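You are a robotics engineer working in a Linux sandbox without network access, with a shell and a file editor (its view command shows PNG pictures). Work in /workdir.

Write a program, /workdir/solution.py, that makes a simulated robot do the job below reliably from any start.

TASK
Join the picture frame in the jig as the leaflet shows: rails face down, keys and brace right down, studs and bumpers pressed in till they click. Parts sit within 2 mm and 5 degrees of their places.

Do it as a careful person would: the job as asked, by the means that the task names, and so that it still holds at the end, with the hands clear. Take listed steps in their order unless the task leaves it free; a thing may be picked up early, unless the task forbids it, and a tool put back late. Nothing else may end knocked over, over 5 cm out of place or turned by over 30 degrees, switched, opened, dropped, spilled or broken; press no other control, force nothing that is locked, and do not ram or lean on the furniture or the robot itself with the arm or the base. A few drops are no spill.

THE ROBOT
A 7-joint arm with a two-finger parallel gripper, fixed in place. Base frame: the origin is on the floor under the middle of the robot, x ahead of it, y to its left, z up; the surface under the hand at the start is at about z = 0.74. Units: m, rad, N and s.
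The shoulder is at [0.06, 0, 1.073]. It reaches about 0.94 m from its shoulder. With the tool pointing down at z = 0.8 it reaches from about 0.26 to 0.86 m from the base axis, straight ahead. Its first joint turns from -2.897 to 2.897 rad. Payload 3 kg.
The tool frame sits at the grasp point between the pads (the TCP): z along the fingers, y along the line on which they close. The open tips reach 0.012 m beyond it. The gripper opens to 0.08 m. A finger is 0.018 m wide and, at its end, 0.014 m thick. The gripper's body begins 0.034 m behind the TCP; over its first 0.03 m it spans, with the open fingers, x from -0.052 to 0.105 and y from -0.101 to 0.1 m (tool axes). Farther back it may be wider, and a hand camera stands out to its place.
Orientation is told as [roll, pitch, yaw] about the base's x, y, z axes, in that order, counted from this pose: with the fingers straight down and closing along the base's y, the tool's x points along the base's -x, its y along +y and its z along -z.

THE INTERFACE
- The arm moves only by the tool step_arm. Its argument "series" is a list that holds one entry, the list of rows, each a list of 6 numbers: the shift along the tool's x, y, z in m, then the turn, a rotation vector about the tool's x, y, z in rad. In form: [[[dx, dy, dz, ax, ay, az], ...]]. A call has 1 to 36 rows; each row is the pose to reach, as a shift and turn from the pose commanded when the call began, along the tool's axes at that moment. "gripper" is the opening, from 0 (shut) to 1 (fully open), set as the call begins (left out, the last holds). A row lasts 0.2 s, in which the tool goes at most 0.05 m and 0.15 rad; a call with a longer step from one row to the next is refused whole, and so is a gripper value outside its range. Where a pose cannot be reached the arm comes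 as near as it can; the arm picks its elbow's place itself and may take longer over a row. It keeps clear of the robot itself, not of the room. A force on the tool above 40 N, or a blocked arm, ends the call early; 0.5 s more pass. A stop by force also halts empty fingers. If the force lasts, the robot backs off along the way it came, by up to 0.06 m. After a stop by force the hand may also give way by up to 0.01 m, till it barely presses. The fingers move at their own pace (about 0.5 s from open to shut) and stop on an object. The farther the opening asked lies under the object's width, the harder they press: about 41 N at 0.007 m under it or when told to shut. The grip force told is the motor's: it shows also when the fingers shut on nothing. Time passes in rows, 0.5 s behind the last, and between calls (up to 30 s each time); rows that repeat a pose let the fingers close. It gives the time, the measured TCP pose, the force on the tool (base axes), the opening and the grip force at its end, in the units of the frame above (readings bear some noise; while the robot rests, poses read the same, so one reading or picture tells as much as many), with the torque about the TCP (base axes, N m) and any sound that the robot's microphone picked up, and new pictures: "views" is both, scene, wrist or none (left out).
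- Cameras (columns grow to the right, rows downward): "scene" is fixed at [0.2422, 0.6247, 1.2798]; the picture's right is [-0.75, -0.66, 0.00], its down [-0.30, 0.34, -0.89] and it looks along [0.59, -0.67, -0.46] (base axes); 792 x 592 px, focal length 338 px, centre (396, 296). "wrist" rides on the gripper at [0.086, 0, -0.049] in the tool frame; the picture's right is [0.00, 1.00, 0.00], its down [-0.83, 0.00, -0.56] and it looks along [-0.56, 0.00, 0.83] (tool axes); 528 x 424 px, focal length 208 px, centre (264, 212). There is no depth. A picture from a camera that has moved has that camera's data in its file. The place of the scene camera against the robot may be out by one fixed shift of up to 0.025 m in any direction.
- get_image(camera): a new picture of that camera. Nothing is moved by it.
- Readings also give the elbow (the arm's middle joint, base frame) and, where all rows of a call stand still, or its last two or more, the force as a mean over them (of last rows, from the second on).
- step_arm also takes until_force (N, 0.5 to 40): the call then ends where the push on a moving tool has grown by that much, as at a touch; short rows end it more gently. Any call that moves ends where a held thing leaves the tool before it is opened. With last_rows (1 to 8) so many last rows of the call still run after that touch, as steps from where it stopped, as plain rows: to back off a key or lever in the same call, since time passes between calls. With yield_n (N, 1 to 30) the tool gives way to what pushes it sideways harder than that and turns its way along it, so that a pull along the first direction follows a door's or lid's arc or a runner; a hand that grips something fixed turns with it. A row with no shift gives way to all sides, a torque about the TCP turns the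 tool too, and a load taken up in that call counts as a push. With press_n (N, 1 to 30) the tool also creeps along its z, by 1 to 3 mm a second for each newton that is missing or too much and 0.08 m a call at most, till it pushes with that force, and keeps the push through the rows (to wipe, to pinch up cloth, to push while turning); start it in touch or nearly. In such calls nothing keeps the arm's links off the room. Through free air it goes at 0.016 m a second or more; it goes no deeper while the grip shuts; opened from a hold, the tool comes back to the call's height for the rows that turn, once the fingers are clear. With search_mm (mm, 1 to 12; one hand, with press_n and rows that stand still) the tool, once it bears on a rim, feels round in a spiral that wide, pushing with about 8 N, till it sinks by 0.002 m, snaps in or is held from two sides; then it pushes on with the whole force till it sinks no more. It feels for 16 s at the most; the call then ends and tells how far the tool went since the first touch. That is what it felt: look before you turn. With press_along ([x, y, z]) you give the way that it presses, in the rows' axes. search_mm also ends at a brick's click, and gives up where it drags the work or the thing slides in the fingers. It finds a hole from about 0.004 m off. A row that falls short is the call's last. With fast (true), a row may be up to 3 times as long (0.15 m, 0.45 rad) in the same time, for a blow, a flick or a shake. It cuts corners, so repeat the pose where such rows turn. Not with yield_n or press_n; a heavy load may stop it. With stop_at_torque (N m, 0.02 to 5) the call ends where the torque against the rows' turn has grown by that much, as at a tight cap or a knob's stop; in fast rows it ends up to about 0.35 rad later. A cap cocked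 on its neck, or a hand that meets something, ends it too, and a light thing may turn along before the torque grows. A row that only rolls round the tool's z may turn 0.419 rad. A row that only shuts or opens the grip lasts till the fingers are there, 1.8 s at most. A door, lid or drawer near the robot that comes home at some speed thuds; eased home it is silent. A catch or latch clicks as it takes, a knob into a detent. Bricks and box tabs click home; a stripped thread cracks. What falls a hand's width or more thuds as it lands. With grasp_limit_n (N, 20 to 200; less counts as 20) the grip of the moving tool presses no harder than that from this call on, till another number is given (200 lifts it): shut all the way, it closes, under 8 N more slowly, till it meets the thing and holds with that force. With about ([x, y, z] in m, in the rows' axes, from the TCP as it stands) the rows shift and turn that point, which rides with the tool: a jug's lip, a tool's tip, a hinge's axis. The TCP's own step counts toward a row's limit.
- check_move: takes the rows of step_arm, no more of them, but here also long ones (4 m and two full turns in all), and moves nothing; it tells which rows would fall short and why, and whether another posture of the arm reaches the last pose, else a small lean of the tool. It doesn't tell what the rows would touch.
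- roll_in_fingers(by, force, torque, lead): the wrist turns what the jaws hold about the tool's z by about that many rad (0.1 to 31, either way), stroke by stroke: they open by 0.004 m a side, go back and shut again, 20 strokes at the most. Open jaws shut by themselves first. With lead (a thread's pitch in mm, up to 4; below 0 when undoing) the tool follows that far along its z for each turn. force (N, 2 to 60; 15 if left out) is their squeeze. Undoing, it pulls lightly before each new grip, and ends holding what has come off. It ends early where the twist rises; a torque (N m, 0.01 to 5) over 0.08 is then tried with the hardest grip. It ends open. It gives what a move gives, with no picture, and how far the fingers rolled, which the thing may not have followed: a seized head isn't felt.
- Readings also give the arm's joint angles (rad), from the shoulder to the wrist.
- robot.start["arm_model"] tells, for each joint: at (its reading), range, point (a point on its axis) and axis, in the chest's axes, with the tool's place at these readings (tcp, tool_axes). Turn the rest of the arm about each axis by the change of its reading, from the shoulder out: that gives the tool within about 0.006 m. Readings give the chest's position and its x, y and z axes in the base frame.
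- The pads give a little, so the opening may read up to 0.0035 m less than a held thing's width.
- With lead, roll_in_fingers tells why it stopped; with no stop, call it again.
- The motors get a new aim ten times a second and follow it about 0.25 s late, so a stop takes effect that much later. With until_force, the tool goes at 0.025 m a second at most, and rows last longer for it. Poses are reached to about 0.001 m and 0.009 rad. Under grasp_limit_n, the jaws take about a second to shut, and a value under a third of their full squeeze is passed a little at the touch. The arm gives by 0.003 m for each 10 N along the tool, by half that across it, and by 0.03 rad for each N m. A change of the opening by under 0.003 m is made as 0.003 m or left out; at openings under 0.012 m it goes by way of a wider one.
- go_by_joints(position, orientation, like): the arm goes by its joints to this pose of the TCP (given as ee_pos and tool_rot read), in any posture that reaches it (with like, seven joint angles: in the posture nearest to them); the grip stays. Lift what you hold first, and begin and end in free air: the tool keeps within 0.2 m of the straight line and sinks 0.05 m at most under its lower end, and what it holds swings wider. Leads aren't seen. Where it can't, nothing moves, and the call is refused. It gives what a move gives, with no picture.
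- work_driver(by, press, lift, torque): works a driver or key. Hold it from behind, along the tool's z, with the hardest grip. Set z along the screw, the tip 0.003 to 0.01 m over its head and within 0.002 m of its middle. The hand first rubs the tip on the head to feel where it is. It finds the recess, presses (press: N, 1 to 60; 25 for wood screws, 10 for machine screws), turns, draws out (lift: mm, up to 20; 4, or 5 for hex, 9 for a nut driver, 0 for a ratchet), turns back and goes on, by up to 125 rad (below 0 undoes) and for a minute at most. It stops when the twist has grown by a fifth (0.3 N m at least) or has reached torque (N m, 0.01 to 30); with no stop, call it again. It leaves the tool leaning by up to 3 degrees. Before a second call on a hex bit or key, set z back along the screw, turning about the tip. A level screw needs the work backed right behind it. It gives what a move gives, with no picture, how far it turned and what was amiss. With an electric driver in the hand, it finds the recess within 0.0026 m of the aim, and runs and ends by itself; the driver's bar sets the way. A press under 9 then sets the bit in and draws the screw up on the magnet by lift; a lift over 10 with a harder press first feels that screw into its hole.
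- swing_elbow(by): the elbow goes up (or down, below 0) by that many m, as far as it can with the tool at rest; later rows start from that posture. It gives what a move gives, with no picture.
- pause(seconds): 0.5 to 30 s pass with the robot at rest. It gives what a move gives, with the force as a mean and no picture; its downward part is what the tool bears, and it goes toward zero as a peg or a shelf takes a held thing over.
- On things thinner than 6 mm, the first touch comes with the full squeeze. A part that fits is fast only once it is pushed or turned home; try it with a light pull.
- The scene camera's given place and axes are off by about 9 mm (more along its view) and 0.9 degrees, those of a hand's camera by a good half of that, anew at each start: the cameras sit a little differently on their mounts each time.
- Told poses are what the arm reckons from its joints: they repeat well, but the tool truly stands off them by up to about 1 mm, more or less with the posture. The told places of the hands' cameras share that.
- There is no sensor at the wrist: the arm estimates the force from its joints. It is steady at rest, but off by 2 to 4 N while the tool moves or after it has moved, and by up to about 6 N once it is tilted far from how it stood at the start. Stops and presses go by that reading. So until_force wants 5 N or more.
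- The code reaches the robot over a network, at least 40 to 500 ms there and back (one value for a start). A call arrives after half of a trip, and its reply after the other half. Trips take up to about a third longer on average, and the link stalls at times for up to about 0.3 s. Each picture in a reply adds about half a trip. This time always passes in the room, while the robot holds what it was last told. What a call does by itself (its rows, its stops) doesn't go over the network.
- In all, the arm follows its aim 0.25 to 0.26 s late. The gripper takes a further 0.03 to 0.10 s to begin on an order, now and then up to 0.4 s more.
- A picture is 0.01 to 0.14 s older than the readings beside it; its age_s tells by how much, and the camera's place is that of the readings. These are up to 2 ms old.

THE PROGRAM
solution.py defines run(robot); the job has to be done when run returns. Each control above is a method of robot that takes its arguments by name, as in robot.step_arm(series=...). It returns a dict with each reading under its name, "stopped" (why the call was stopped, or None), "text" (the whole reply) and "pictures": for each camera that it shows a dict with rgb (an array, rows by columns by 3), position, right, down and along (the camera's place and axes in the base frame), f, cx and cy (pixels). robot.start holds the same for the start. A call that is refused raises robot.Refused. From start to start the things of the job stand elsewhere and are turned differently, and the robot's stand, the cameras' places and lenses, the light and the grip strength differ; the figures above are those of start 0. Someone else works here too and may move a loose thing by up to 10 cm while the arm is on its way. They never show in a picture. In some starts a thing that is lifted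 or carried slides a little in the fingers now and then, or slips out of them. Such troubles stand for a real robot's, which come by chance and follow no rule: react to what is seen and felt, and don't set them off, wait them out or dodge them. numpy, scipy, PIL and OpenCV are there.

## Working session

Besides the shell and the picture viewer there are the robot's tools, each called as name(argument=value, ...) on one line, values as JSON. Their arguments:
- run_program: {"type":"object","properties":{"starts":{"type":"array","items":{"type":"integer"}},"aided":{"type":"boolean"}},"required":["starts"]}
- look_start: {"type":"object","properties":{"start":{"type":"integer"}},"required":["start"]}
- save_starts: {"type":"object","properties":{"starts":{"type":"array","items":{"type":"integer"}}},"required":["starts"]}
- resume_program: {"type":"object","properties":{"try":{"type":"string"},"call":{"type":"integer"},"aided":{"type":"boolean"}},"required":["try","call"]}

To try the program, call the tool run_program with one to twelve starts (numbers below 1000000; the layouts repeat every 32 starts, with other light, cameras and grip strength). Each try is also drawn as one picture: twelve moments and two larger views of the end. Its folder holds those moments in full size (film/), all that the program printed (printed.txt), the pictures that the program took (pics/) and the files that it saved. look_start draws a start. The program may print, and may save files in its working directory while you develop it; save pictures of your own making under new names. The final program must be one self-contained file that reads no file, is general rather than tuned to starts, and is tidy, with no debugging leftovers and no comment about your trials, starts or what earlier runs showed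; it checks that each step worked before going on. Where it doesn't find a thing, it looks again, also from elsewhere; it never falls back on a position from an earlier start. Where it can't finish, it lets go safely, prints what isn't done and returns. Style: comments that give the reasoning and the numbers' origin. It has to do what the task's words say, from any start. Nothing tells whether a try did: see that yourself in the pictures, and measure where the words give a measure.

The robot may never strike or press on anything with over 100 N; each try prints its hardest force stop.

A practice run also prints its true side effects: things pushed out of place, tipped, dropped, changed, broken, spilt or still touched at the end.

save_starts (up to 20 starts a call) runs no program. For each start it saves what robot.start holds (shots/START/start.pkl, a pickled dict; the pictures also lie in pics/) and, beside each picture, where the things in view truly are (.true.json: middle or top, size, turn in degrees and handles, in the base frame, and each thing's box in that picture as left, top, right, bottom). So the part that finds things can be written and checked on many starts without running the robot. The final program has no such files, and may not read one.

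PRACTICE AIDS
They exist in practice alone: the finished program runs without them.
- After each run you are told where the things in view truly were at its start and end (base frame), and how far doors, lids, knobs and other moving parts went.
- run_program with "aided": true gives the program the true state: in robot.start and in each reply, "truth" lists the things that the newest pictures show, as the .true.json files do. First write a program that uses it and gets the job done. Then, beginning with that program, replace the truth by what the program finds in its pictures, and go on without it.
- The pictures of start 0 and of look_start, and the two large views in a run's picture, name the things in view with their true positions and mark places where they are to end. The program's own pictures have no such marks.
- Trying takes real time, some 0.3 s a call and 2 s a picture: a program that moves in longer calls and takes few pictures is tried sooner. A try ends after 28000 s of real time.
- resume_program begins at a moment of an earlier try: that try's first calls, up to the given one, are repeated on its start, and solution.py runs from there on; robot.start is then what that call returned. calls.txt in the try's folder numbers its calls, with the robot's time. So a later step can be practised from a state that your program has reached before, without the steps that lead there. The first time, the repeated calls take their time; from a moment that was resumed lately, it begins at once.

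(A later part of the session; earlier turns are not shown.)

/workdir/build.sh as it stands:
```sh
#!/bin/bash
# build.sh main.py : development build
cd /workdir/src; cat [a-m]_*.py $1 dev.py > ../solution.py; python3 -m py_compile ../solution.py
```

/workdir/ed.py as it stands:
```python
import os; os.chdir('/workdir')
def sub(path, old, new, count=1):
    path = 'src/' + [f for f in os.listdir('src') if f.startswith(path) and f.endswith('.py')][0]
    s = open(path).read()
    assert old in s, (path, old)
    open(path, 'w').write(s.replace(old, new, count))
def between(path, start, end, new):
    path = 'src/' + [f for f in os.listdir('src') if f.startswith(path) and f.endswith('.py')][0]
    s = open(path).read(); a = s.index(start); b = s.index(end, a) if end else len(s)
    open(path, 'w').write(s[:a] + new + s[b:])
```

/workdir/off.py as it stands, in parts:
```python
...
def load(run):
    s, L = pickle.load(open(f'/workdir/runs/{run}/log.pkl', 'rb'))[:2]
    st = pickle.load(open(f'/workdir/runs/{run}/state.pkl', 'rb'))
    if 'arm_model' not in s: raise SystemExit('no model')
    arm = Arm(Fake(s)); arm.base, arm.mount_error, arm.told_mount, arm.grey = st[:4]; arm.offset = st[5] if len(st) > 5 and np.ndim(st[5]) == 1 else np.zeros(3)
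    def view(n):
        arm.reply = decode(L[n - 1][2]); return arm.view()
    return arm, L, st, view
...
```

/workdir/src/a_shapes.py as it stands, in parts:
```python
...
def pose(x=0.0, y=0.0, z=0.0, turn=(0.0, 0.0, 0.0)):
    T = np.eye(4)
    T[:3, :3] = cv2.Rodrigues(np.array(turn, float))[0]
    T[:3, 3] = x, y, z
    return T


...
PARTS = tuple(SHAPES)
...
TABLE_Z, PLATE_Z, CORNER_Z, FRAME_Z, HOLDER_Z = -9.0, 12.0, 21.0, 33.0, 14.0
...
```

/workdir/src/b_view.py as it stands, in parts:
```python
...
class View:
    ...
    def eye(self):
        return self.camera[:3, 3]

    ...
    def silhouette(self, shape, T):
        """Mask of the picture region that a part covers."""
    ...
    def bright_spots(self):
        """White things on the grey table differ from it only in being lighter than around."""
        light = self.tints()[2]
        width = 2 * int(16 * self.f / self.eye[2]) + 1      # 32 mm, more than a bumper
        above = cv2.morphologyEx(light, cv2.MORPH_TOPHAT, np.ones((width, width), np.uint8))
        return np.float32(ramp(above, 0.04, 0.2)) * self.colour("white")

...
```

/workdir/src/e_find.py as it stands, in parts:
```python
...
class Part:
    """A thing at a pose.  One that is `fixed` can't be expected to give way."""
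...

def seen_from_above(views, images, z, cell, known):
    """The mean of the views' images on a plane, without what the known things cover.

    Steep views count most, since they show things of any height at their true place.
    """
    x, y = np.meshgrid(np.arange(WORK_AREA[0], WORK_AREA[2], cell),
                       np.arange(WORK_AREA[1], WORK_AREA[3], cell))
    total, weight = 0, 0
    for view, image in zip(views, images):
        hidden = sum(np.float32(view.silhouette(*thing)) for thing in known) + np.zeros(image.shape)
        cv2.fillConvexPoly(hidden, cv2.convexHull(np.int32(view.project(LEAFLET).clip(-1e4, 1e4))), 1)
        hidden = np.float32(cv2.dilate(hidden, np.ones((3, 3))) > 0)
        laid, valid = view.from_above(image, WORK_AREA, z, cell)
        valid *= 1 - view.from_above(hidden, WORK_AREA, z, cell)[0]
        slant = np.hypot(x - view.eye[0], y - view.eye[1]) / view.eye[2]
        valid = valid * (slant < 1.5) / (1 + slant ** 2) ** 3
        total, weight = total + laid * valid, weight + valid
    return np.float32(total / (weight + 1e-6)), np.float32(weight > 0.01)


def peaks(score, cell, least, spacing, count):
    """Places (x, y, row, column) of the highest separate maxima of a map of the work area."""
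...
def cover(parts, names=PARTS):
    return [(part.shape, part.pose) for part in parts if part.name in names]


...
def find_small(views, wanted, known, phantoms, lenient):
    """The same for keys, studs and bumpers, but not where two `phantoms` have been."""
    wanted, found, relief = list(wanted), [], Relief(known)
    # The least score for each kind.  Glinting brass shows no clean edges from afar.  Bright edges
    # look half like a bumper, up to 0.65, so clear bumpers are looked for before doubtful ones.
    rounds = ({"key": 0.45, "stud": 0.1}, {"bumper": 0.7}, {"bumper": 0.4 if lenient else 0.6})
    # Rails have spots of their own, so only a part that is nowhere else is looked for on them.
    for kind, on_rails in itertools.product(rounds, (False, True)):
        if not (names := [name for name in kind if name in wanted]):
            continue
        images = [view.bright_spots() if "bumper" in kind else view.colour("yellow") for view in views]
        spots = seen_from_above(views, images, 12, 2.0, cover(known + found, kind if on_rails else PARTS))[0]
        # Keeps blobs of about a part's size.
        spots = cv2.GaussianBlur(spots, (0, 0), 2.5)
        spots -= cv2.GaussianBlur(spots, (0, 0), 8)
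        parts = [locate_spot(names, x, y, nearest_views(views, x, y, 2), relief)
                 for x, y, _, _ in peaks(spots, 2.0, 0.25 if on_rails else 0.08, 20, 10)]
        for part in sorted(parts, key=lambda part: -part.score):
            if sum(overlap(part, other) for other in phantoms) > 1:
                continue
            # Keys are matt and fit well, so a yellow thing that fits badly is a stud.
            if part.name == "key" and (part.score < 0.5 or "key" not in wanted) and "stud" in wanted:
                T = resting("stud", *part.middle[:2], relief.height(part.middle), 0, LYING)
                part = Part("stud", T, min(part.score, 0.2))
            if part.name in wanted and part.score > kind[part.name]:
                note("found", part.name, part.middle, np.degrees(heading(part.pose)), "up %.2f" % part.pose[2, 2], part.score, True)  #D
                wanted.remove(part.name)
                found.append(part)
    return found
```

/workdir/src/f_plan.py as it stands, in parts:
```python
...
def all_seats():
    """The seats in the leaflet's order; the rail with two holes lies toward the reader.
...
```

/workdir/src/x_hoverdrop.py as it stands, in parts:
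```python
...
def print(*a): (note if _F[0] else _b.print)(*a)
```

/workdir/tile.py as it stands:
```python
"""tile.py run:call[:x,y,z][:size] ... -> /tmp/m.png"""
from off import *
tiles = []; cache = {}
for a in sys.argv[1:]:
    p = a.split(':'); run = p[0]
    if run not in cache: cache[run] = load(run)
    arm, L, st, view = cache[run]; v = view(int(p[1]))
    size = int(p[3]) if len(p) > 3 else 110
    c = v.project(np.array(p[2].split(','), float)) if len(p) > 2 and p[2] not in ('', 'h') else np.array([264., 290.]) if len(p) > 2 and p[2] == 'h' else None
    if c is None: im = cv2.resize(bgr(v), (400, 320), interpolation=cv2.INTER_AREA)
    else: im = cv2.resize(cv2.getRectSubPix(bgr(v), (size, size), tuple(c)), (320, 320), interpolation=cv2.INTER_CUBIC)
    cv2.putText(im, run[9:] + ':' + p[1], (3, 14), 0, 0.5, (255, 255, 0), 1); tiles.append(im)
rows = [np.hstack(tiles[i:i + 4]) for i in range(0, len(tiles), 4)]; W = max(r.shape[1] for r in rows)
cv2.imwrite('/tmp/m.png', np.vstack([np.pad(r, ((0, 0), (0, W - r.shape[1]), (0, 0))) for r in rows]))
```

```bash
cd /workdir && sed -n '1199,1326p' runs/049_start200/notes.txt | grep -v "fit " | cut -c1-160; sed -n '1199,1230p' runs/049_start200/notes.txt | cut -c1-160; python3 tile.py 049_start200:458 049_start200:459 049_start200:476 049_start200:480
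```

```text
#459   run 5 [-25.4    0.02 192.27] -> [-26.15   0.05 192.08] [-0.80 1.20 1.80] 80.20 {'gripper': 1.0}  []
#460   run 11 [264.01  23.1  192.27] -> [263.83  23.82 194.16] [-0.70 0.50 1.70] 80.20 {'gripper': 1.0}  []
#461   run 5 [298.25 -74.   192.27] -> [298.22 -73.62 191.49] [0.30 0.60 1.00] 80.20 {'gripper': 1.0}  []
#462   run 7 [ 198.25 -184.    192.27] -> [ 198.54 -183.81  192.15] [0.60 0.50 0.20] 80.20 {'gripper': 1.0}  []
#463   run 14 [-201.75 -184.    192.27] -> [-201.39 -184.9   192.41] [0.20 0.70 0.40] 80.20 {'gripper': 1.0}  []
#464   run 7 [-331.75  -64.    192.27] -> [-332.03  -64.38  192.11] [-0.20 0.70 0.40] 80.20 {'gripper': 1.0}  []
#465   run 5 [-290.38    4.59  192.27] -> [-289.83    5.    192.62] [-0.90 0.30 1.10] 80.20 {'gripper': 1.0}  []
#466   run 11 [ -1.75  36.   192.27] -> [ -1.34  34.78 191.29] [0.00 0.40 0.40] 80.20 {'gripper': 1.0}  []
#467   run 14 [409.83 -43.65 192.27] -> [409.44 -42.4  191.96] [0.40 1.10 1.20] 80.20 {'gripper': 1.0}  []
#468   run 7 [ 448.25 -184.    192.27] -> [ 447.52 -184.66  192.1 ] [0.00 1.60 1.10] 80.20 {'gripper': 1.0}  []
#469   run 15 [  -1.75 -254.    192.27] -> [  -1.41 -253.58  191.04] [0.00 0.20 0.90] 80.20 {'gripper': 1.0}  []
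#470   run 16 [-481.75 -184.    192.27] -> [-482.11 -186.25  190.74] [-0.40 0.20 1.10] 80.20 {'gripper': 1.0}  []
#471   run 6 [-413.86  -60.13  192.27] -> [-412.99  -59.94  192.16] [-0.20 1.40 1.90] 80.20 {'gripper': 1.0}  []
#472   run 18 [151.77  52.14 192.27] -> [152.03  49.03 189.88] [-0.50 0.50 1.50] 80.20 {'gripper': 1.0}  []
#473   run 11 [-151.5    47.73  192.27] -> [-151.75   47.96  192.3 ] [-0.20 0.60 1.00] 80.20 {'gripper': 1.0}  []
#473 found bumper [ -29.78 -409.65    1.28] -0.00 up 1.00 0.53 True
#473 hold bumper direct [-0.77  0.    5.42] yaw 5.72 tilt 20.05 open 31.98 cost 2.93
#474   run 14 [ -53.44 -328.13   50.06] -> [ -51.93 -327.3    49.63] [0.30 1.30 0.30] 80.20 {'gripper': 1.0}  []
#459   run 5 [-25.4    0.02 192.27] -> [-26.15   0.05 192.08] [-0.80 1.20 1.80] 80.20 {'gripper': 1.0}  []
#459   fit bum 0.15 0.6, bum 0.30 0.4, bum 0.33 0.4, bum 0.13 0.7, bum 0.11 0.5, bum 0.15 -0.0,
#459   fit bum 0.46 0.5, bum 0.45 -0.0, bum 0.48 1.0, bum 0.45 -0.0, bum 0.37 0.0, bum 0.45 0.6,
#459   fit bum 0.30 0.0, bum 0.31 0.0, bum 0.27 0.0, bum 0.24 0.0, bum 0.35 0.6, bum 0.27 0.0,
#459   fit bum 0.40 -0.0, bum 0.38 -0.0, bum 0.29 0.6, bum 0.39 -0.0, bum 0.34 0.7, bum 0.33 1.0,
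#459   fit bum 0.33 0.0, bum 0.43 0.6, bum 0.30 -0.0, bum 0.28 -0.0, bum 0.32 0.0, bum 0.34 0.0,
#459   fit bum 0.37 -0.0, bum 0.39 -0.0, bum 0.33 0.5, bum 0.29 0.0, bum 0.38 0.6, bum 0.30 0.6,
#459   fit bum 0.16 0.6, bum 0.08 -0.0, bum 0.17 -0.0, bum 0.31 0.4, bum 0.16 0.0, bum 0.11 0.5,
#459   fit bum 0.39 -0.0, bum 0.39 -0.0, bum 0.38 1.0, bum 0.37 -0.0, bum 0.35 -0.0, bum 0.38 -0.0,
#459   fit bum 0.20 0.7, bum 0.23 0.7, bum 0.20 0.7, bum 0.15 0.5, bum 0.18 0.5, bum 0.17 0.0,
#459   fit bum 0.35 -0.0, bum 0.35 -0.0, bum 0.35 -0.0, bum 0.29 0.6, bum 0.33 -0.0, bum 0.30 -0.0,
#459   fit bum 0.46 0.5, bum 0.45 -0.0, bum 0.48 1.0, bum 0.45 -0.0, bum 0.37 0.0, bum 0.45 0.6,
#459   fit bum 0.38 -0.0, bum 0.39 -0.0, bum 0.23 0.6, bum 0.30 0.0, bum 0.27 0.6, bum 0.29 0.5,
#459   fit bum 0.11 0.6, bum 0.19 -0.0, bum 0.30 0.4, bum 0.09 -0.0, bum 0.08 0.0, bum 0.11 0.6,
#459   fit bum 0.40 -0.0, bum 0.38 -0.0, bum 0.29 0.6, bum 0.39 -0.0, bum 0.34 0.7, bum 0.33 1.0,
#459   fit bum 0.33 0.0, bum 0.43 0.6, bum 0.30 -0.0, bum 0.28 -0.0, bum 0.32 0.0, bum 0.34 0.0,
#459   fit bum 0.41 0.0, bum 0.34 0.0, bum 0.39 0.0, bum 0.34 0.0, bum 0.31 0.0, bum 0.41 -0.0,
#459   fit bum 0.39 -0.0, bum 0.39 -0.0, bum 0.38 1.0, bum 0.37 -0.0, bum 0.35 -0.0, bum 0.38 -0.0,
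#459   fit bum 0.20 0.7, bum 0.23 0.7, bum 0.20 0.7, bum 0.15 0.5, bum 0.18 0.5, bum 0.17 0.0,
#459   fit bum 0.39 1.0, bum 0.34 -0.0, bum 0.35 -0.0, bum 0.31 -0.0, bum 0.23 0.6, bum 0.33 -0.0,
#459   fit bum 0.16 0.0, bum 0.16 0.0, bum 0.11 0.0, bum 0.16 0.0, bum 0.15 -0.0, bum 0.01 0.0,
#459   fit bum 0.15 0.6, bum 0.30 0.4, bum 0.33 0.4, bum 0.13 0.7, bum 0.11 0.5, bum 0.15 -0.0,
#459   fit bum 0.46 0.5, bum 0.45 -0.0, bum 0.48 1.0, bum 0.45 -0.0, bum 0.37 0.0, bum 0.45 0.6,
#459   fit bum 0.30 0.0, bum 0.31 0.0, bum 0.27 0.0, bum 0.24 0.0, bum 0.35 0.6, bum 0.27 0.0,
#459   fit bum 0.40 -0.0, bum 0.38 -0.0, bum 0.29 0.6, bum 0.39 -0.0, bum 0.34 0.7, bum 0.33 1.0,
#459   fit bum 0.33 0.0, bum 0.43 0.6, bum 0.30 -0.0, bum 0.28 -0.0, bum 0.32 0.0, bum 0.34 0.0,
#459   fit bum 0.37 -0.0, bum 0.39 -0.0, bum 0.33 0.5, bum 0.29 0.0, bum 0.38 0.6, bum 0.30 0.6,
#459   fit bum 0.16 0.6, bum 0.08 -0.0, bum 0.17 -0.0, bum 0.31 0.4, bum 0.16 0.0, bum 0.11 0.5,
#459   fit bum 0.39 -0.0, bum 0.39 -0.0, bum 0.38 1.0, bum 0.37 -0.0, bum 0.35 -0.0, bum 0.38 -0.0,
#459   fit bum 0.20 0.7, bum 0.23 0.7, bum 0.20 0.7, bum 0.15 0.5, bum 0.18 0.5, bum 0.17 0.0,
#459   fit bum 0.35 -0.0, bum 0.35 -0.0, bum 0.35 -0.0, bum 0.29 0.6, bum 0.33 -0.0, bum 0.30 -0.0,
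#459   fit bum 0.46 0.5, bum 0.45 -0.0, bum 0.48 1.0, bum 0.45 -0.0, bum 0.37 0.0, bum 0.45 0.6,
```

View /tmp/m.png

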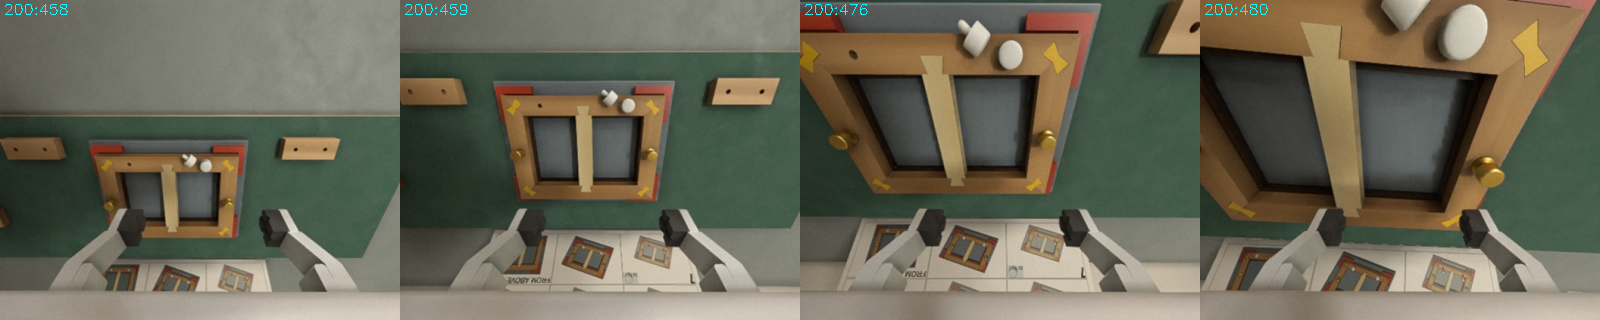

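```bash
cd /workdir && cat > t_spot2.py <<'EOF'
exec(open('off.py').read())
arm, L, st, view = load('049_start200')
def note(*a):
    if a and a[0]=='found': print('   ',*a)
seats = all_seats()
known = [Part('jig', np.eye(4), fixed=True)] + [Part(s.name, s.pose, fixed=True) for s in seats[:-2]] + [Part(s.name, s.pose, fixed=True) for s in seats[-2:] if s.pose[0,3] < 0]
print([(k.name, np.round(k.middle)) for k in known[-3:]])
for pair in [(458,459),(482,483)]:
    vs=[view(n) for n in pair]
    images=[v.bright_spots() for v in vs]
    for on_rails in (False, True):
        spots = seen_from_above(vs, images, 12, 2.0, cover(known, ['bumper'] if on_rails else PARTS))[0]
        spots = cv2.GaussianBlur(spots, (0, 0), 2.5)
        spots -= cv2.GaussianBlur(spots, (0, 0), 8)
        print(pair, on_rails, [(round(x),round(y),round(float(spots[r,c]),2)) for x,y,r,c in peaks(spots,2.0,0.05,20,10)])
    f=find_small(vs, ['bumper'], known, [], False)
    print(pair, [(p.name,np.round(p.middle,1),round(p.score,2), round(p.pose[2,2],2)) for p in f])
EOF
python3 t_spot2.py 2>&1 | tail -40; grep -n "def bright_spots" -A16 src/b_view.py
```

```text
[('stud', array([-102.,    0.,   37.])), ('stud', array([102.,   0.,  37.])), ('bumper', array([-62., -72.,  34.]))]
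(458, 459) False [(-128, 20, 0.56), (66, -98, 0.53), (-26, -96, 0.52), (-60, -98, 0.52), (230, 194, 0.46), (36, 44, 0.45), (44, -98, 0.44), (-130, 40, 0.44), (-6, -98, 0.42), (-126, -102, 0.4)]
(458, 459) True [(66, -98, 0.53), (36, 48, 0.51), (-128, 24, 0.51), (-62, -98, 0.48), (230, 194, 0.46), (-24, -98, 0.45), (44, -98, 0.43), (-126, -102, 0.4), (6, -98, 0.4), (-104, -102, 0.38)]
(458, 459) []
(482, 483) False [(-58, -96, 0.56), (-30, -96, 0.53), (62, -98, 0.51), (-128, 14, 0.51), (-130, 34, 0.48), (42, -96, 0.43), (14, -96, 0.38), (-10, -98, 0.38), (-126, -102, 0.37), (-104, -102, 0.33)]
(482, 483) True [(-62, -98, 0.51), (64, -98, 0.51), (-130, 20, 0.48), (-42, -94, 0.48), (42, -98, 0.43), (-22, -98, 0.42), (-128, 40, 0.4), (18, -98, 0.38), (-126, -102, 0.37), (-2, -100, 0.34)]
    found bumper [-36.18957802 -84.28549026  42.01894293] 152.81128524273382 up -0.00 0.6274624980144115 True
(482, 483) [('bumper', array([-36.2, -84.3,  42. ]), np.float64(0.63), np.float64(-0.0))]
100:    def bright_spots(self):
101-        """White things on the grey table differ from it only in being lighter than around."""
102-        light = self.tints()[2]
103-        width = 2 * int(16 * self.f / self.eye[2]) + 1      # 32 mm, more than a bumper
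104-        above = cv2.morphologyEx(light, cv2.MORPH_TOPHAT, np.ones((width, width), np.uint8))
105-        return np.float32(ramp(above, 0.04, 0.2)) * self.colour("white")
106-
107-    def edge_distances(self):
108-        """For each of eight edge directions, every pixel's distance to the nearest such edge."""
109-        if "edges" not in self._maps:
110-            image = np.log(cv2.GaussianBlur(self.rgb, (0, 0), 0.9) + 25)
111-            dx, dy = (cv2.Sobel(image, -1, *way, scale=1000 / 8) for way in ((1, 0), (0, 1)))
112-            strongest = np.argmax(dx ** 2 + dy ** 2, 2)[..., None]
113-            dx, dy = (np.take_along_axis(d, strongest, 2)[..., 0] for d in (dx, dy))
114-            # Steps of about 2 % a pixel stand out from the grain.
115-            edges = cv2.Canny(np.int16(dx), np.int16(dy), 13, 24, L2gradient=True) > 0
116-            angle = np.arctan2(dy, dx)
```

```bash
cd /workdir && cp src_bak_v3/e_find.py src/e_find.py && python3 - <<'EOF'
from ed import *
sub('e', '''        hidden = sum(np.float32(view.silhouette(*thing)) for thing in known) + np.zeros(image.shape)
        cv2.fillConvexPoly(''', '''        hidden = covered_by(view, known)
        cv2.fillConvexPoly(''')
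sub('e', '''def seen_from_above(''', '''def covered_by(view, things):
    """1 at the pixels where one of some (shape, pose) things shows, else 0."""
    return np.float32(sum((view.silhouette(*thing) for thing in things), np.zeros(view.rgb.shape[:2])) > 0)


def seen_from_above(''')
sub('e', '''        spots = seen_from_above(views, images, 12, 2.0, cover(known + found, kind if on_rails else PARTS))[0]
''', '''        if on_rails:
            images = [image * covered_by(view, cover(known)) for view, image in zip(views, images)]
        spots = seen_from_above(views, images, FRAME_Z if on_rails else 12, 2.0,
                                cover(known + found, kind if on_rails else PARTS))[0]
''')
EOF
./build.sh; grep -n "FRAME_Z *=\|^PARTS\|FRAME_Z,.*=" src/*.py; grep -n "def silhouette" -A10 src/b_view.py
cat > t_spot2.py <<'EOF'
exec(open('off.py').read())
arm, L, st, view = load('049_start200')
def note(*a): pass
seats = all_seats()
known = [Part('jig', np.eye(4), fixed=True)] + [Part(s.name, s.pose, fixed=True) for s in seats[:-2]] + [Part(s.name, s.pose, fixed=True) for s in seats[-2:] if s.pose[0,3] < 0]
for pair in [(458,459),(482,483),(460,461,462,463,464,465),(504,505)]:
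    try: vs=[view(n) for n in pair]
    except Exception as e: print(pair, 'no view'); continue
    images=[v.bright_spots()*covered_by(v, cover(known)) for v in vs]
    spots = seen_from_above(vs, images, FRAME_Z, 2.0, cover(known, ['bumper']))[0]
    spots = cv2.GaussianBlur(spots, (0, 0), 2.5)
    spots -= cv2.GaussianBlur(spots, (0, 0), 8)
    print(pair, [(round(x),round(y),round(float(spots[r,c]),2)) for x,y,r,c in peaks(spots,2.0,0.05,20,10)])
    f=find_small(vs, ['bumper'], known, [], False)
    print(pair, [(p.name,np.round(p.middle,1),round(p.score,2), round(p.pose[2,2],2)) for p in f])
EOF
python3 t_spot2.py 2>&1 | tail -40
```

```text
src/a_shapes.py:197:PARTS = tuple(SHAPES)
src/a_shapes.py:202:TABLE_Z, PLATE_Z, CORNER_Z, FRAME_Z, HOLDER_Z = -9.0, 12.0, 21.0, 33.0, 14.0
48:    def silhouette(self, shape, T):
49-        """Mask of the picture region that a part covers."""
50-        mask = np.zeros(self.rgb.shape[:2], np.uint8)
51-        for k, corners in enumerate(shape.corners):
52-            corners = apply(T, corners)
53-            if np.any((corners - self.eye) @ self.camera[:3, 2] > 15):
54-                shape.paint(mask, k, self.project(corners))
55-        return mask
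56-
57-    def clear(self):
58-        """Mask of the pixels that neither the hand nor what it holds covers."""
(458, 459) [(-38, -78, 0.63), (32, 42, 0.14), (74, -38, 0.11), (-80, -42, 0.06), (-12, 8, 0.05)]
(458, 459) [('bumper', array([-34.8, -82.8,  41.9]), np.float64(0.82), np.float64(-0.0))]
(482, 483) [(-38, -80, 0.61), (-78, -34, 0.08), (-66, -52, 0.07), (76, -38, 0.07)]
(482, 483) [('bumper', array([-35. , -82.6,  41.8]), np.float64(0.76), np.float64(0.0))]
(460, 461, 462, 463, 464, 465) [(-30, -78, 0.45), (-48, -68, 0.4), (38, -54, 0.09)]
(460, 461, 462, 463, 464, 465) [('bumper', array([-35.1, -82.6,  41.9]), np.float64(0.74), np.float64(-0.0))]
(504, 505) [(-38, -80, 0.61), (-80, -38, 0.08), (76, -36, 0.07), (-66, -54, 0.06)]
(504, 505) [('bumper', array([-34.9, -82.4,  41.9]), np.float64(0.75), np.float64(0.0))]
```

```bash
cd /workdir && cat src/x_hoverdrop.py && ./build.sh x_hoverdrop.py
```

```text
import random as _rnd
_R = _rnd.Random()
_hover = Job.hover
def hover(self, target, proud):
    arm = self.arm
    name = next(n for n, s in SHAPES.items() if s is arm.load[0])
    if _R.random() < 0.3:
        self.go(pose(_R.uniform(-10, 10), _R.uniform(-10, 10), _R.uniform(6, 14)) @ self.aim(target, proud))
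        arm.run([arm.tool] * 2, arm.opening + 12)
        note('DROPPED', name, arm.tool[:3, 3])
        arm.run([raised(arm.tool, 25)]); arm.run([arm.tool] * 2, 0)
        arm.reply = dict(arm.reply, stopped='the held thing left the tool')
        self.check_load()
    _hover(self, target, proud)
Job.hover = hover
import builtins as _b
def print(*a): (note if _F[0] else _b.print)(*a)
```

run_program(starts=[200,201,202,203,204,205], aided=true)

```text
start 200: the program ran to its end; ended at 963 s after 462 calls; force stops 0; side effects: none; picture: runs/050_start200/film.png
truly, at the start (base frame, m): bottom rail middle [0.25, 0.775, 0.759], turned 45.0 degrees; plain rail middle [0.303, 0.722, 0.759], turned 45.0 degrees; short rail middle [0.385, 0.697, 0.759], turned 45.0 degrees; short rail middle [0.706, 0.39, 0.759], turned 45.0 degrees; dovetail key middle [0.725, 0.138, 0.768], turned -45.0 degrees; dovetail key middle [0.76, 0.173, 0.768], turned -45.0 degrees; dovetail key middle [0.795, 0.209, 0.768], turned -45.0 degrees; dovetail key middle [0.831, 0.244, 0.768], turned -45.0 degrees; pine brace middle [0.795, 0.305, 0.756], turned -45.0 degrees; hanging stud middle [0.527, 0.198, 0.748], turned -4.0 degrees; rubber bumper middle [0.269, 0.601, 0.764], turned -45.0 degrees; hanging stud middle [0.67, 0.14, 0.757], turned 41.0 degrees; rubber bumper middle [0.296, 0.527, 0.759], turned -87.0 degrees
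truly, at the end (base frame, m): bottom rail middle [0.472, 0.428, 0.771], turned -45.0 degrees; plain rail middle [0.569, 0.526, 0.771], turned 135.0 degrees; short rail middle [0.451, 0.547, 0.771], turned -135.0 degrees; short rail middle [0.591, 0.408, 0.771], turned 45.0 degrees; dovetail key middle [0.402, 0.498, 0.775], turned -91.0 degrees; dovetail key middle [0.542, 0.359, 0.775], turned 2.0 degrees; dovetail key middle [0.499, 0.596, 0.775], turned 0.0 degrees; dovetail key middle [0.639, 0.456, 0.775], turned -90.0 degrees; pine brace middle [0.52, 0.477, 0.775], turned -45.0 degrees; hanging stud middle [0.449, 0.549, 0.786], turned 145.0 degrees; rubber bumper middle [0.514, 0.383, 0.784], turned -76.0 degrees; hanging stud middle [0.592, 0.406, 0.786], turned -52.0 degrees; rubber bumper middle [0.426, 0.47, 0.784], turned -101.0 degrees; corner jig middle [0.52, 0.477, 0.759], turned -45.0 degrees; green work board middle [0.534, 0.491, 0.751], turned -45.0 degrees; joining leaflet middle [0.725, 0.682, 0.873], turned -45.0 degrees

start 201: the program ran to its end; ended at 925 s after 389 calls; force stops 0; side effects: none; picture: runs/050_start201/film.png
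truly, at the start (base frame, m): bottom rail middle [0.285, 0.74, 0.759], turned 45.0 degrees; plain rail middle [0.312, 0.666, 0.759], turned 51.0 degrees; short rail middle [0.422, 0.643, 0.759], turned -120.0 degrees; short rail middle [0.742, 0.355, 0.759], turned 45.0 degrees; dovetail key middle [0.76, 0.103, 0.768], turned -45.0 degrees; dovetail key middle [0.795, 0.138, 0.768], turned -45.0 degrees; dovetail key middle [0.831, 0.174, 0.768], turned -45.0 degrees; dovetail key middle [0.866, 0.209, 0.768], turned -45.0 degrees; pine brace middle [0.822, 0.286, 0.756], turned -1.0 degrees; hanging stud middle [0.6, 0.133, 0.748], turned -130.0 degrees; rubber bumper middle [0.22, 0.534, 0.75], turned -116.0 degrees; hanging stud middle [0.707, 0.177, 0.757], turned 69.0 degrees; rubber bumper middle [0.302, 0.482, 0.75], turned 180.0 degrees
truly, at the end (base frame, m): bottom rail middle [0.507, 0.393, 0.771], turned -45.0 degrees; plain rail middle [0.604, 0.491, 0.771], turned 135.0 degrees; short rail middle [0.485, 0.512, 0.771], turned -135.0 degrees; short rail middle [0.625, 0.372, 0.771], turned 45.0 degrees; dovetail key middle [0.577, 0.323, 0.775], turned 1.0 degrees; dovetail key middle [0.436, 0.463, 0.775], turned -90.0 degrees; dovetail key middle [0.534, 0.561, 0.775], turned 1.0 degrees; dovetail key middle [0.674, 0.421, 0.775], turned -90.0 degrees; pine brace middle [0.555, 0.442, 0.775], turned 135.0 degrees; hanging stud middle [0.483, 0.514, 0.786], turned 91.0 degrees; rubber bumper middle [0.549, 0.348, 0.784], turned -161.0 degrees; hanging stud middle [0.627, 0.37, 0.786], turned -51.0 degrees; rubber bumper middle [0.461, 0.435, 0.784], turned 164.0 degrees; corner jig middle [0.555, 0.442, 0.759], turned -45.0 degrees; green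 work board middle [0.569, 0.456, 0.751], turned -45.0 degrees; joining leaflet middle [0.76, 0.647, 0.873], turned -45.0 degrees

start 202: the program ran to its end; ended at 598 s after 296 calls; force stops 0; side effects: none; picture: runs/050_start202/film.png
truly, at the start (base frame, m): bottom rail middle [0.675, 0.321, 0.759], turned 0.0 degrees; plain rail middle [0.675, 0.246, 0.759], turned 0.0 degrees; short rail middle [0.715, 0.171, 0.759], turned 0.0 degrees; short rail middle [0.725, -0.274, 0.759], turned 0.0 degrees; dovetail key middle [0.56, -0.465, 0.768], turned -90.0 degrees; dovetail key middle [0.61, -0.465, 0.768], turned -90.0 degrees; dovetail key middle [0.66, -0.465, 0.768], turned -90.0 degrees; dovetail key middle [0.71, -0.465, 0.768], turned -90.0 degrees; pine brace middle [0.763, -0.414, 0.756], turned -179.0 degrees; hanging stud middle [0.519, -0.321, 0.757], turned 48.0 degrees; rubber bumper middle [0.565, 0.185, 0.764], turned -90.0 degrees; hanging stud middle [0.569, -0.391, 0.757], turned -101.0 degrees; rubber bumper middle [0.485, 0.153, 0.75], turned 135.0 degrees
truly, at the end (base frame, m): bottom rail middle [0.586, -0.08, 0.771], turned -90.0 degrees; plain rail middle [0.724, -0.081, 0.771], turned 90.0 degrees; short rail middle [0.655, 0.019, 0.771], turned 180.0 degrees; short rail middle [0.655, -0.179, 0.771], turned 0.0 degrees; dovetail key middle [0.586, -0.179, 0.775], turned -45.0 degrees; dovetail key middle [0.687, -0.33, 0.756], turned -179.0 degrees; pine brace middle [0.763, -0.414, 0.756], turned -179.0 degrees; hanging stud middle [0.519, -0.321, 0.757], turned 48.0 degrees; rubber bumper middle [0.565, 0.185, 0.764], turned -90.0 degrees; hanging stud middle [0.569, -0.391, 0.757],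 turned -101.0 degrees; rubber bumper middle [0.485, 0.153, 0.75], turned 135.0 degrees; green work board middle [0.675, -0.08, 0.751], turned -90.0 degrees; corner jig middle [0.655, -0.08, 0.759], turned -90.0 degrees; joining leaflet middle [0.948, -0.078, 0.873], turned -89.0 degrees

start 203: the program ran to its end; ended at 859 s after 386 calls; force stops 0; side effects: none; picture: runs/050_start203/film.png
truly, at the start (base frame, m): bottom rail middle [0.677, 0.403, 0.759], turned -168.0 degrees; plain rail middle [0.675, 0.296, 0.759], turned 0.0 degrees; short rail middle [0.703, 0.202, 0.759], turned 169.0 degrees; short rail middle [0.725, -0.224, 0.759], turned 0.0 degrees; dovetail key middle [0.56, -0.415, 0.768], turned -90.0 degrees; dovetail key middle [0.61, -0.415, 0.768], turned -90.0 degrees; dovetail key middle [0.66, -0.415, 0.768], turned -90.0 degrees; dovetail key middle [0.71, -0.415, 0.768], turned -90.0 degrees; pine brace middle [0.725, -0.315, 0.756], turned -90.0 degrees; hanging stud middle [0.48, -0.191, 0.748], turned -163.0 degrees; rubber bumper middle [0.565, 0.235, 0.764], turned -90.0 degrees; hanging stud middle [0.53, -0.283, 0.757], turned 177.0 degrees; rubber bumper middle [0.53, 0.176, 0.758], turned -86.0 degrees; corner jig middle [0.655, -0.03, 0.759], turned -90.0 degrees; green work board middle [0.675, -0.03, 0.751], turned -90.0 degrees
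truly, at the end (base frame, m): bottom rail middle [0.586, -0.03, 0.771], turned -90.0 degrees; plain rail middle [0.725, -0.03, 0.771], turned 90.0 degrees; short rail middle [0.655, 0.069, 0.771], turned 180.0 degrees; short rail middle [0.655, -0.129, 0.771], turned 0.0 degrees; dovetail key middle [0.586, -0.129, 0.775], turned 136.0 degrees; dovetail key middle [0.586, 0.069, 0.775], turned -135.0 degrees; dovetail key middle [0.724, 0.069, 0.775], turned -45.0 degrees; dovetail key middle [0.724, -0.129, 0.775], turned -138.0 degrees; pine brace middle [0.655, -0.03, 0.775], turned -90.0 degrees; hanging stud middle [0.655, 0.072, 0.786], turned 49.0 degrees; rubber bumper middle [0.584, -0.092, 0.784], turned -135.0 degrees; hanging stud middle [0.655, -0.132, 0.786], turned -79.0 degrees; rubber bumper middle [0.584, 0.032, 0.784], turned 148.0 degrees; corner jig middle [0.655, -0.03, 0.759], turned -90.0 degrees; green work board middle [0.675, -0.03, 0.751], turned -90.0 degrees; joining leaflet middle [0.949, -0.028, 0.873], turned -90.0 degrees

start 204: the program ran to its end; ended at 1226 s after 511 calls; force stops 1, the hardest at 42 N; side effects: none; picture: runs/050_start204/film.png
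truly, at the start (base frame, m): bottom rail middle [0.625, 0.421, 0.759], turned 0.0 degrees; plain rail middle [0.625, 0.346, 0.759], turned 0.0 degrees; short rail middle [0.665, 0.271, 0.759], turned 0.0 degrees; short rail middle [0.675, -0.174, 0.759], turned 0.0 degrees; dovetail key middle [0.51, -0.365, 0.768], turned -90.0 degrees; dovetail key middle [0.56, -0.365, 0.768], turned -90.0 degrees; dovetail key middle [0.61, -0.365, 0.768], turned -90.0 degrees; dovetail key middle [0.66, -0.365, 0.768], turned -90.0 degrees; pine brace middle [0.675, -0.265, 0.756], turned -90.0 degrees; hanging stud middle [0.406, -0.161, 0.748], turned 170.0 degrees; rubber bumper middle [0.45, 0.209, 0.75], turned -93.0 degrees; hanging stud middle [0.445, -0.29, 0.752], turned 145.0 degrees; rubber bumper middle [0.428, 0.147, 0.75], turned 7.0 degrees
truly, at the end (base frame, m): bottom rail middle [0.533, 0.018, 0.771], turned -91.0 degrees; plain rail middle [0.671, 0.016, 0.771], turned 89.0 degrees; short rail middle [0.603, 0.116, 0.771], turned 179.0 degrees; short rail middle [0.6, -0.082, 0.771], turned -1.0 degrees; dovetail key middle [0.534, 0.117, 0.775], turned -136.0 degrees; dovetail key middle [0.669, -0.083, 0.775], turned -136.0 degrees; dovetail key middle [0.531, -0.081, 0.775], turned -47.0 degrees; dovetail key middle [0.672, 0.115, 0.775], turned -45.0 degrees; pine brace middle [0.602, 0.017, 0.775], turned -91.0 degrees; hanging stud middle [0.603, 0.119, 0.786], turned -72.0 degrees; rubber bumper middle [0.531, 0.08, 0.784], turned -109.0 degrees; hanging stud middle [0.6, -0.085, 0.786], turned 114.0 degrees; rubber bumper middle [0.529, -0.044, 0.784], turned -128.0 degrees; corner jig middle [0.602, 0.017, 0.759], turned -91.0 degrees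; green work board middle [0.625, 0.02, 0.751], turned -90.0 degrees; joining leaflet middle [0.895, 0.02, 0.873], turned -90.0 degrees

start 205: the program ran to its end; ended at 608 s after 317 calls; force stops 0; side effects: none; picture: runs/050_start205/film.png
truly, at the start (base frame, m): bottom rail middle [0.625, 0.421, 0.759], turned 0.0 degrees; plain rail middle [0.625, 0.346, 0.759], turned 0.0 degrees; short rail middle [0.665, 0.271, 0.759], turned 0.0 degrees; short rail middle [0.699, -0.178, 0.759], turned 12.0 degrees; dovetail key middle [0.51, -0.365, 0.768], turned -90.0 degrees; dovetail key middle [0.56, -0.365, 0.768], turned -90.0 degrees; dovetail key middle [0.61, -0.365, 0.768], turned -90.0 degrees; dovetail key middle [0.66, -0.365, 0.768], turned -90.0 degrees; pine brace middle [0.77, -0.315, 0.756], turned -57.0 degrees; hanging stud middle [0.515, -0.19, 0.766], turned -90.0 degrees; rubber bumper middle [0.532, 0.195, 0.759], turned 82.0 degrees; hanging stud middle [0.515, -0.24, 0.766], turned -90.0 degrees; rubber bumper middle [0.473, 0.13, 0.759], turned 106.0 degrees; corner jig middle [0.605, 0.02, 0.759], turned -90.0 degrees; green work board middle [0.625, 0.02, 0.751], turned -90.0 degrees
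truly, at the end (base frame, m): bottom rail middle [0.536, 0.02, 0.771], turned -90.0 degrees; plain rail middle [0.675, 0.02, 0.771], turned 90.0 degrees; short rail middle [0.606, 0.119, 0.771], turned 180.0 degrees; short rail middle [0.605, -0.08, 0.771], turned 0.0 degrees; dovetail key middle [0.537, -0.079, 0.775], turned -47.0 degrees; dovetail key middle [0.536, 0.119, 0.775], turned -136.0 degrees; dovetail key middle [0.675, 0.119, 0.775], turned -44.0 degrees; dovetail key middle [0.674, -0.08, 0.775], turned -136.0 degrees; pine brace middle [0.605, 0.02, 0.775], turned -90.0 degrees; hanging stud middle [0.606, 0.121, 0.786], turned -60.0 degrees; rubber bumper middle [0.534, -0.042, 0.784], turned 7.0 degrees; hanging stud middle [0.605, -0.082, 0.786], turned -61.0 degrees; rubber bumper middle [0.534, 0.082, 0.784], turned 121.0 degrees; corner jig middle [0.605, 0.02, 0.759], turned -90.0 degrees; green work board middle [0.625, 0.02, 0.751], turned -90.0 degrees; joining leaflet middle [0.899, 0.061, 0.873], turned -91.0 degrees
```

```bash
cd /workdir && for s in 200 201 202 203 204 205; do echo "== $s"; grep -c DROPPED runs/050_start$s/notes.txt; done; grep -n "DROPPED\|MISHAP\|Giving\|SEATED key\|found \|drag\|hold key" runs/050_start202/notes.txt | tail -70 | cut -c1-170
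```

```text
== 200
5
== 201
4
== 202
1
== 203
4
== 204
5
== 205
1
323:#131 hold key direct [1.63 0.   7.77] yaw 35.72 tilt -20.05 open 34.00 cost 2.95
327:#132 hold key direct [ 1.63 -0.    7.77] yaw 36.35 tilt -20.05 open 34.00 cost 2.95
345:#140 DROPPED key [95.01 69.19 64.09]
348:#142 MISHAP the part slipped out of the fingers 
356:#145 found key [ 239.68 -135.11    5.49] 134.73 up -0.00 0.65 True
357:#145 hold key direct [ 0.  -0.   5.5] yaw 39.13 tilt 0.00 open 34.00 cost 0.86
361:#146 hold key direct [ 0.  -0.   5.5] yaw 38.10 tilt 0.00 open 34.00 cost 0.85
365:#147 hold key direct [0.   0.   5.51] yaw 37.72 tilt 0.00 open 34.00 cost 0.85
378:#153 SEATED key [0. 0. 0.] 1.00
379:#153 MISHAP there is a key in that place already 
389:#159 SEATED key [0. 0. 0.] 1.00
395:#162 SEATED key [0. 0. 0.] 1.00
396:#162 MISHAP the key does not sit right 
406:#164 SEATED key [0. 0. 0.] 1.00
407:#164 SEATED key [0. 0. 0.] 1.00
411:#166 found key [199.33  80.38   7.08] -0.01 up 1.00 0.84 True
412:#166 hold key direct [-0.  -0.   5.5] yaw 22.54 tilt 0.00 open 34.00 cost 0.81
416:#167 hold key direct [-0.  -0.   5.5] yaw 22.90 tilt 0.00 open 34.00 cost 0.81
420:#168 hold key direct [-0.  -0.   5.5] yaw 23.01 tilt 0.00 open 34.00 cost 0.82
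433:#174 SEATED key [0. 0. 0.] 1.00
434:#174 MISHAP there is a key in that place already 
445:#181 SEATED key [0. 0. 0.] 1.00
451:#184 SEATED key [0. 0. 0.] 1.00
452:#184 MISHAP the key does not sit right 
459:#186 found key [201.36  30.81   7.08] 92.85 up 1.00 0.75 True
460:#186 hold key direct [-0.   -0.    5.51] yaw -62.86 tilt 0.00 open 34.01 cost 1.01
464:#187 hold key direct [-0.01 -0.    5.51] yaw -65.22 tilt 0.00 open 34.00 cost 1.02
468:#188 hold key direct [-0.01 -0.    5.51] yaw -65.36 tilt 0.00 open 34.00 cost 1.02
481:#194 SEATED key [0. 0. 0.] 1.00
482:#194 MISHAP there is a key in that place already 
493:#201 SEATED key [0. 0. 0.] 1.00
499:#204 SEATED key [0. 0. 0.] 1.00
500:#204 MISHAP the key does not sit right 
510:#206 SEATED key [0. 0. 0.] 1.00
511:#206 SEATED key [0. 0. 0.] 1.00
517:#208 found key [201.76  31.35   5.56] 97.12 up 0.00 0.75 True
518:#208 hold key indirect [10.06 -0.    6.78] yaw 121.54 tilt -29.79 open 34.00 cost 2.48
522:#209 hold key direct [ 0.01 -0.    5.51] yaw -65.61 tilt 0.00 open 34.00 cost 1.02
527:#211 hold key direct [ 0.  -0.   5.5] yaw -64.56 tilt 0.00 open 34.00 cost 1.01
540:#217 SEATED key [0. 0. 0.] 1.00
541:#217 MISHAP there is a key in that place already 
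553:#225 SEATED key [0. 0. 0.] 1.00
559:#228 SEATED key [0. 0. 0.] 1.00
560:#228 MISHAP the key does not sit right 
565:#230 hold key direct [-0.   0.   5.5] yaw -17.10 tilt 0.00 open 34.00 cost 0.89
569:#231 hold key direct [-0.01  0.    5.5 ] yaw -18.39 tilt 0.00 open 34.00 cost 0.89
573:#232 hold key direct [-0.01  0.    5.51] yaw -18.35 tilt 0.00 open 34.00 cost 0.89
586:#238 SEATED key [0. 0. 0.] 1.00
587:#238 MISHAP there is a key in that place already 
599:#246 SEATED key [0. 0. 0.] 1.00
605:#249 SEATED key [0. 0. 0.] 0.50
606:#249 MISHAP the key does not sit right 
616:#251 SEATED key [0. 0. 0.] 1.00
617:#251 SEATED key [0. 0. 0.] 1.00
620:#253 hold key direct [-0.  -0.   5.5] yaw -17.09 tilt 0.00 open 34.00 cost 0.89
624:#254 hold key direct [-0.01  0.    5.51] yaw -17.01 tilt 0.00 open 34.00 cost 0.89
628:#255 hold key direct [-0.01  0.    5.51] yaw -17.10 tilt 0.00 open 34.00 cost 0.89
638:#261 MISHAP the part slipped out of the fingers 
648:#264 found key [249.78  30.84   7.08] 133.82 up 1.00 0.77 True
649:#264 hold key direct [-0.  -0.   5.5] yaw -18.31 tilt 0.00 open 34.00 cost 0.89
653:#265 hold key direct [-0.01 -0.    5.51] yaw -16.93 tilt 0.00 open 34.00 cost 0.89
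657:#266 hold key direct [-0.01 -0.    5.51] yaw -16.95 tilt 0.00 open 34.00 cost 0.89
670:#272 SEATED key [0. 0. 0.] 0.50
676:#274 MISHAP the arm fell short () 
686:#280 hold key direct [0.  0.  5.5] yaw -62.09 tilt 0.00 open 34.00 cost 1.01
690:#281 hold key direct [-0.   0.   5.5] yaw -60.91 tilt 0.00 open 34.00 cost 1.00
694:#282 hold key direct [-0.   -0.    5.51] yaw -61.16 tilt 0.00 open 34.00 cost 1.01
707:#288 SEATED key [0. 0. 0.] 0.50
713:#290 MISHAP the arm fell short () 
715:#290 Giving up: the key would not go in.  Not done: key, key, brace, stud, stud, bumper, bumper
```

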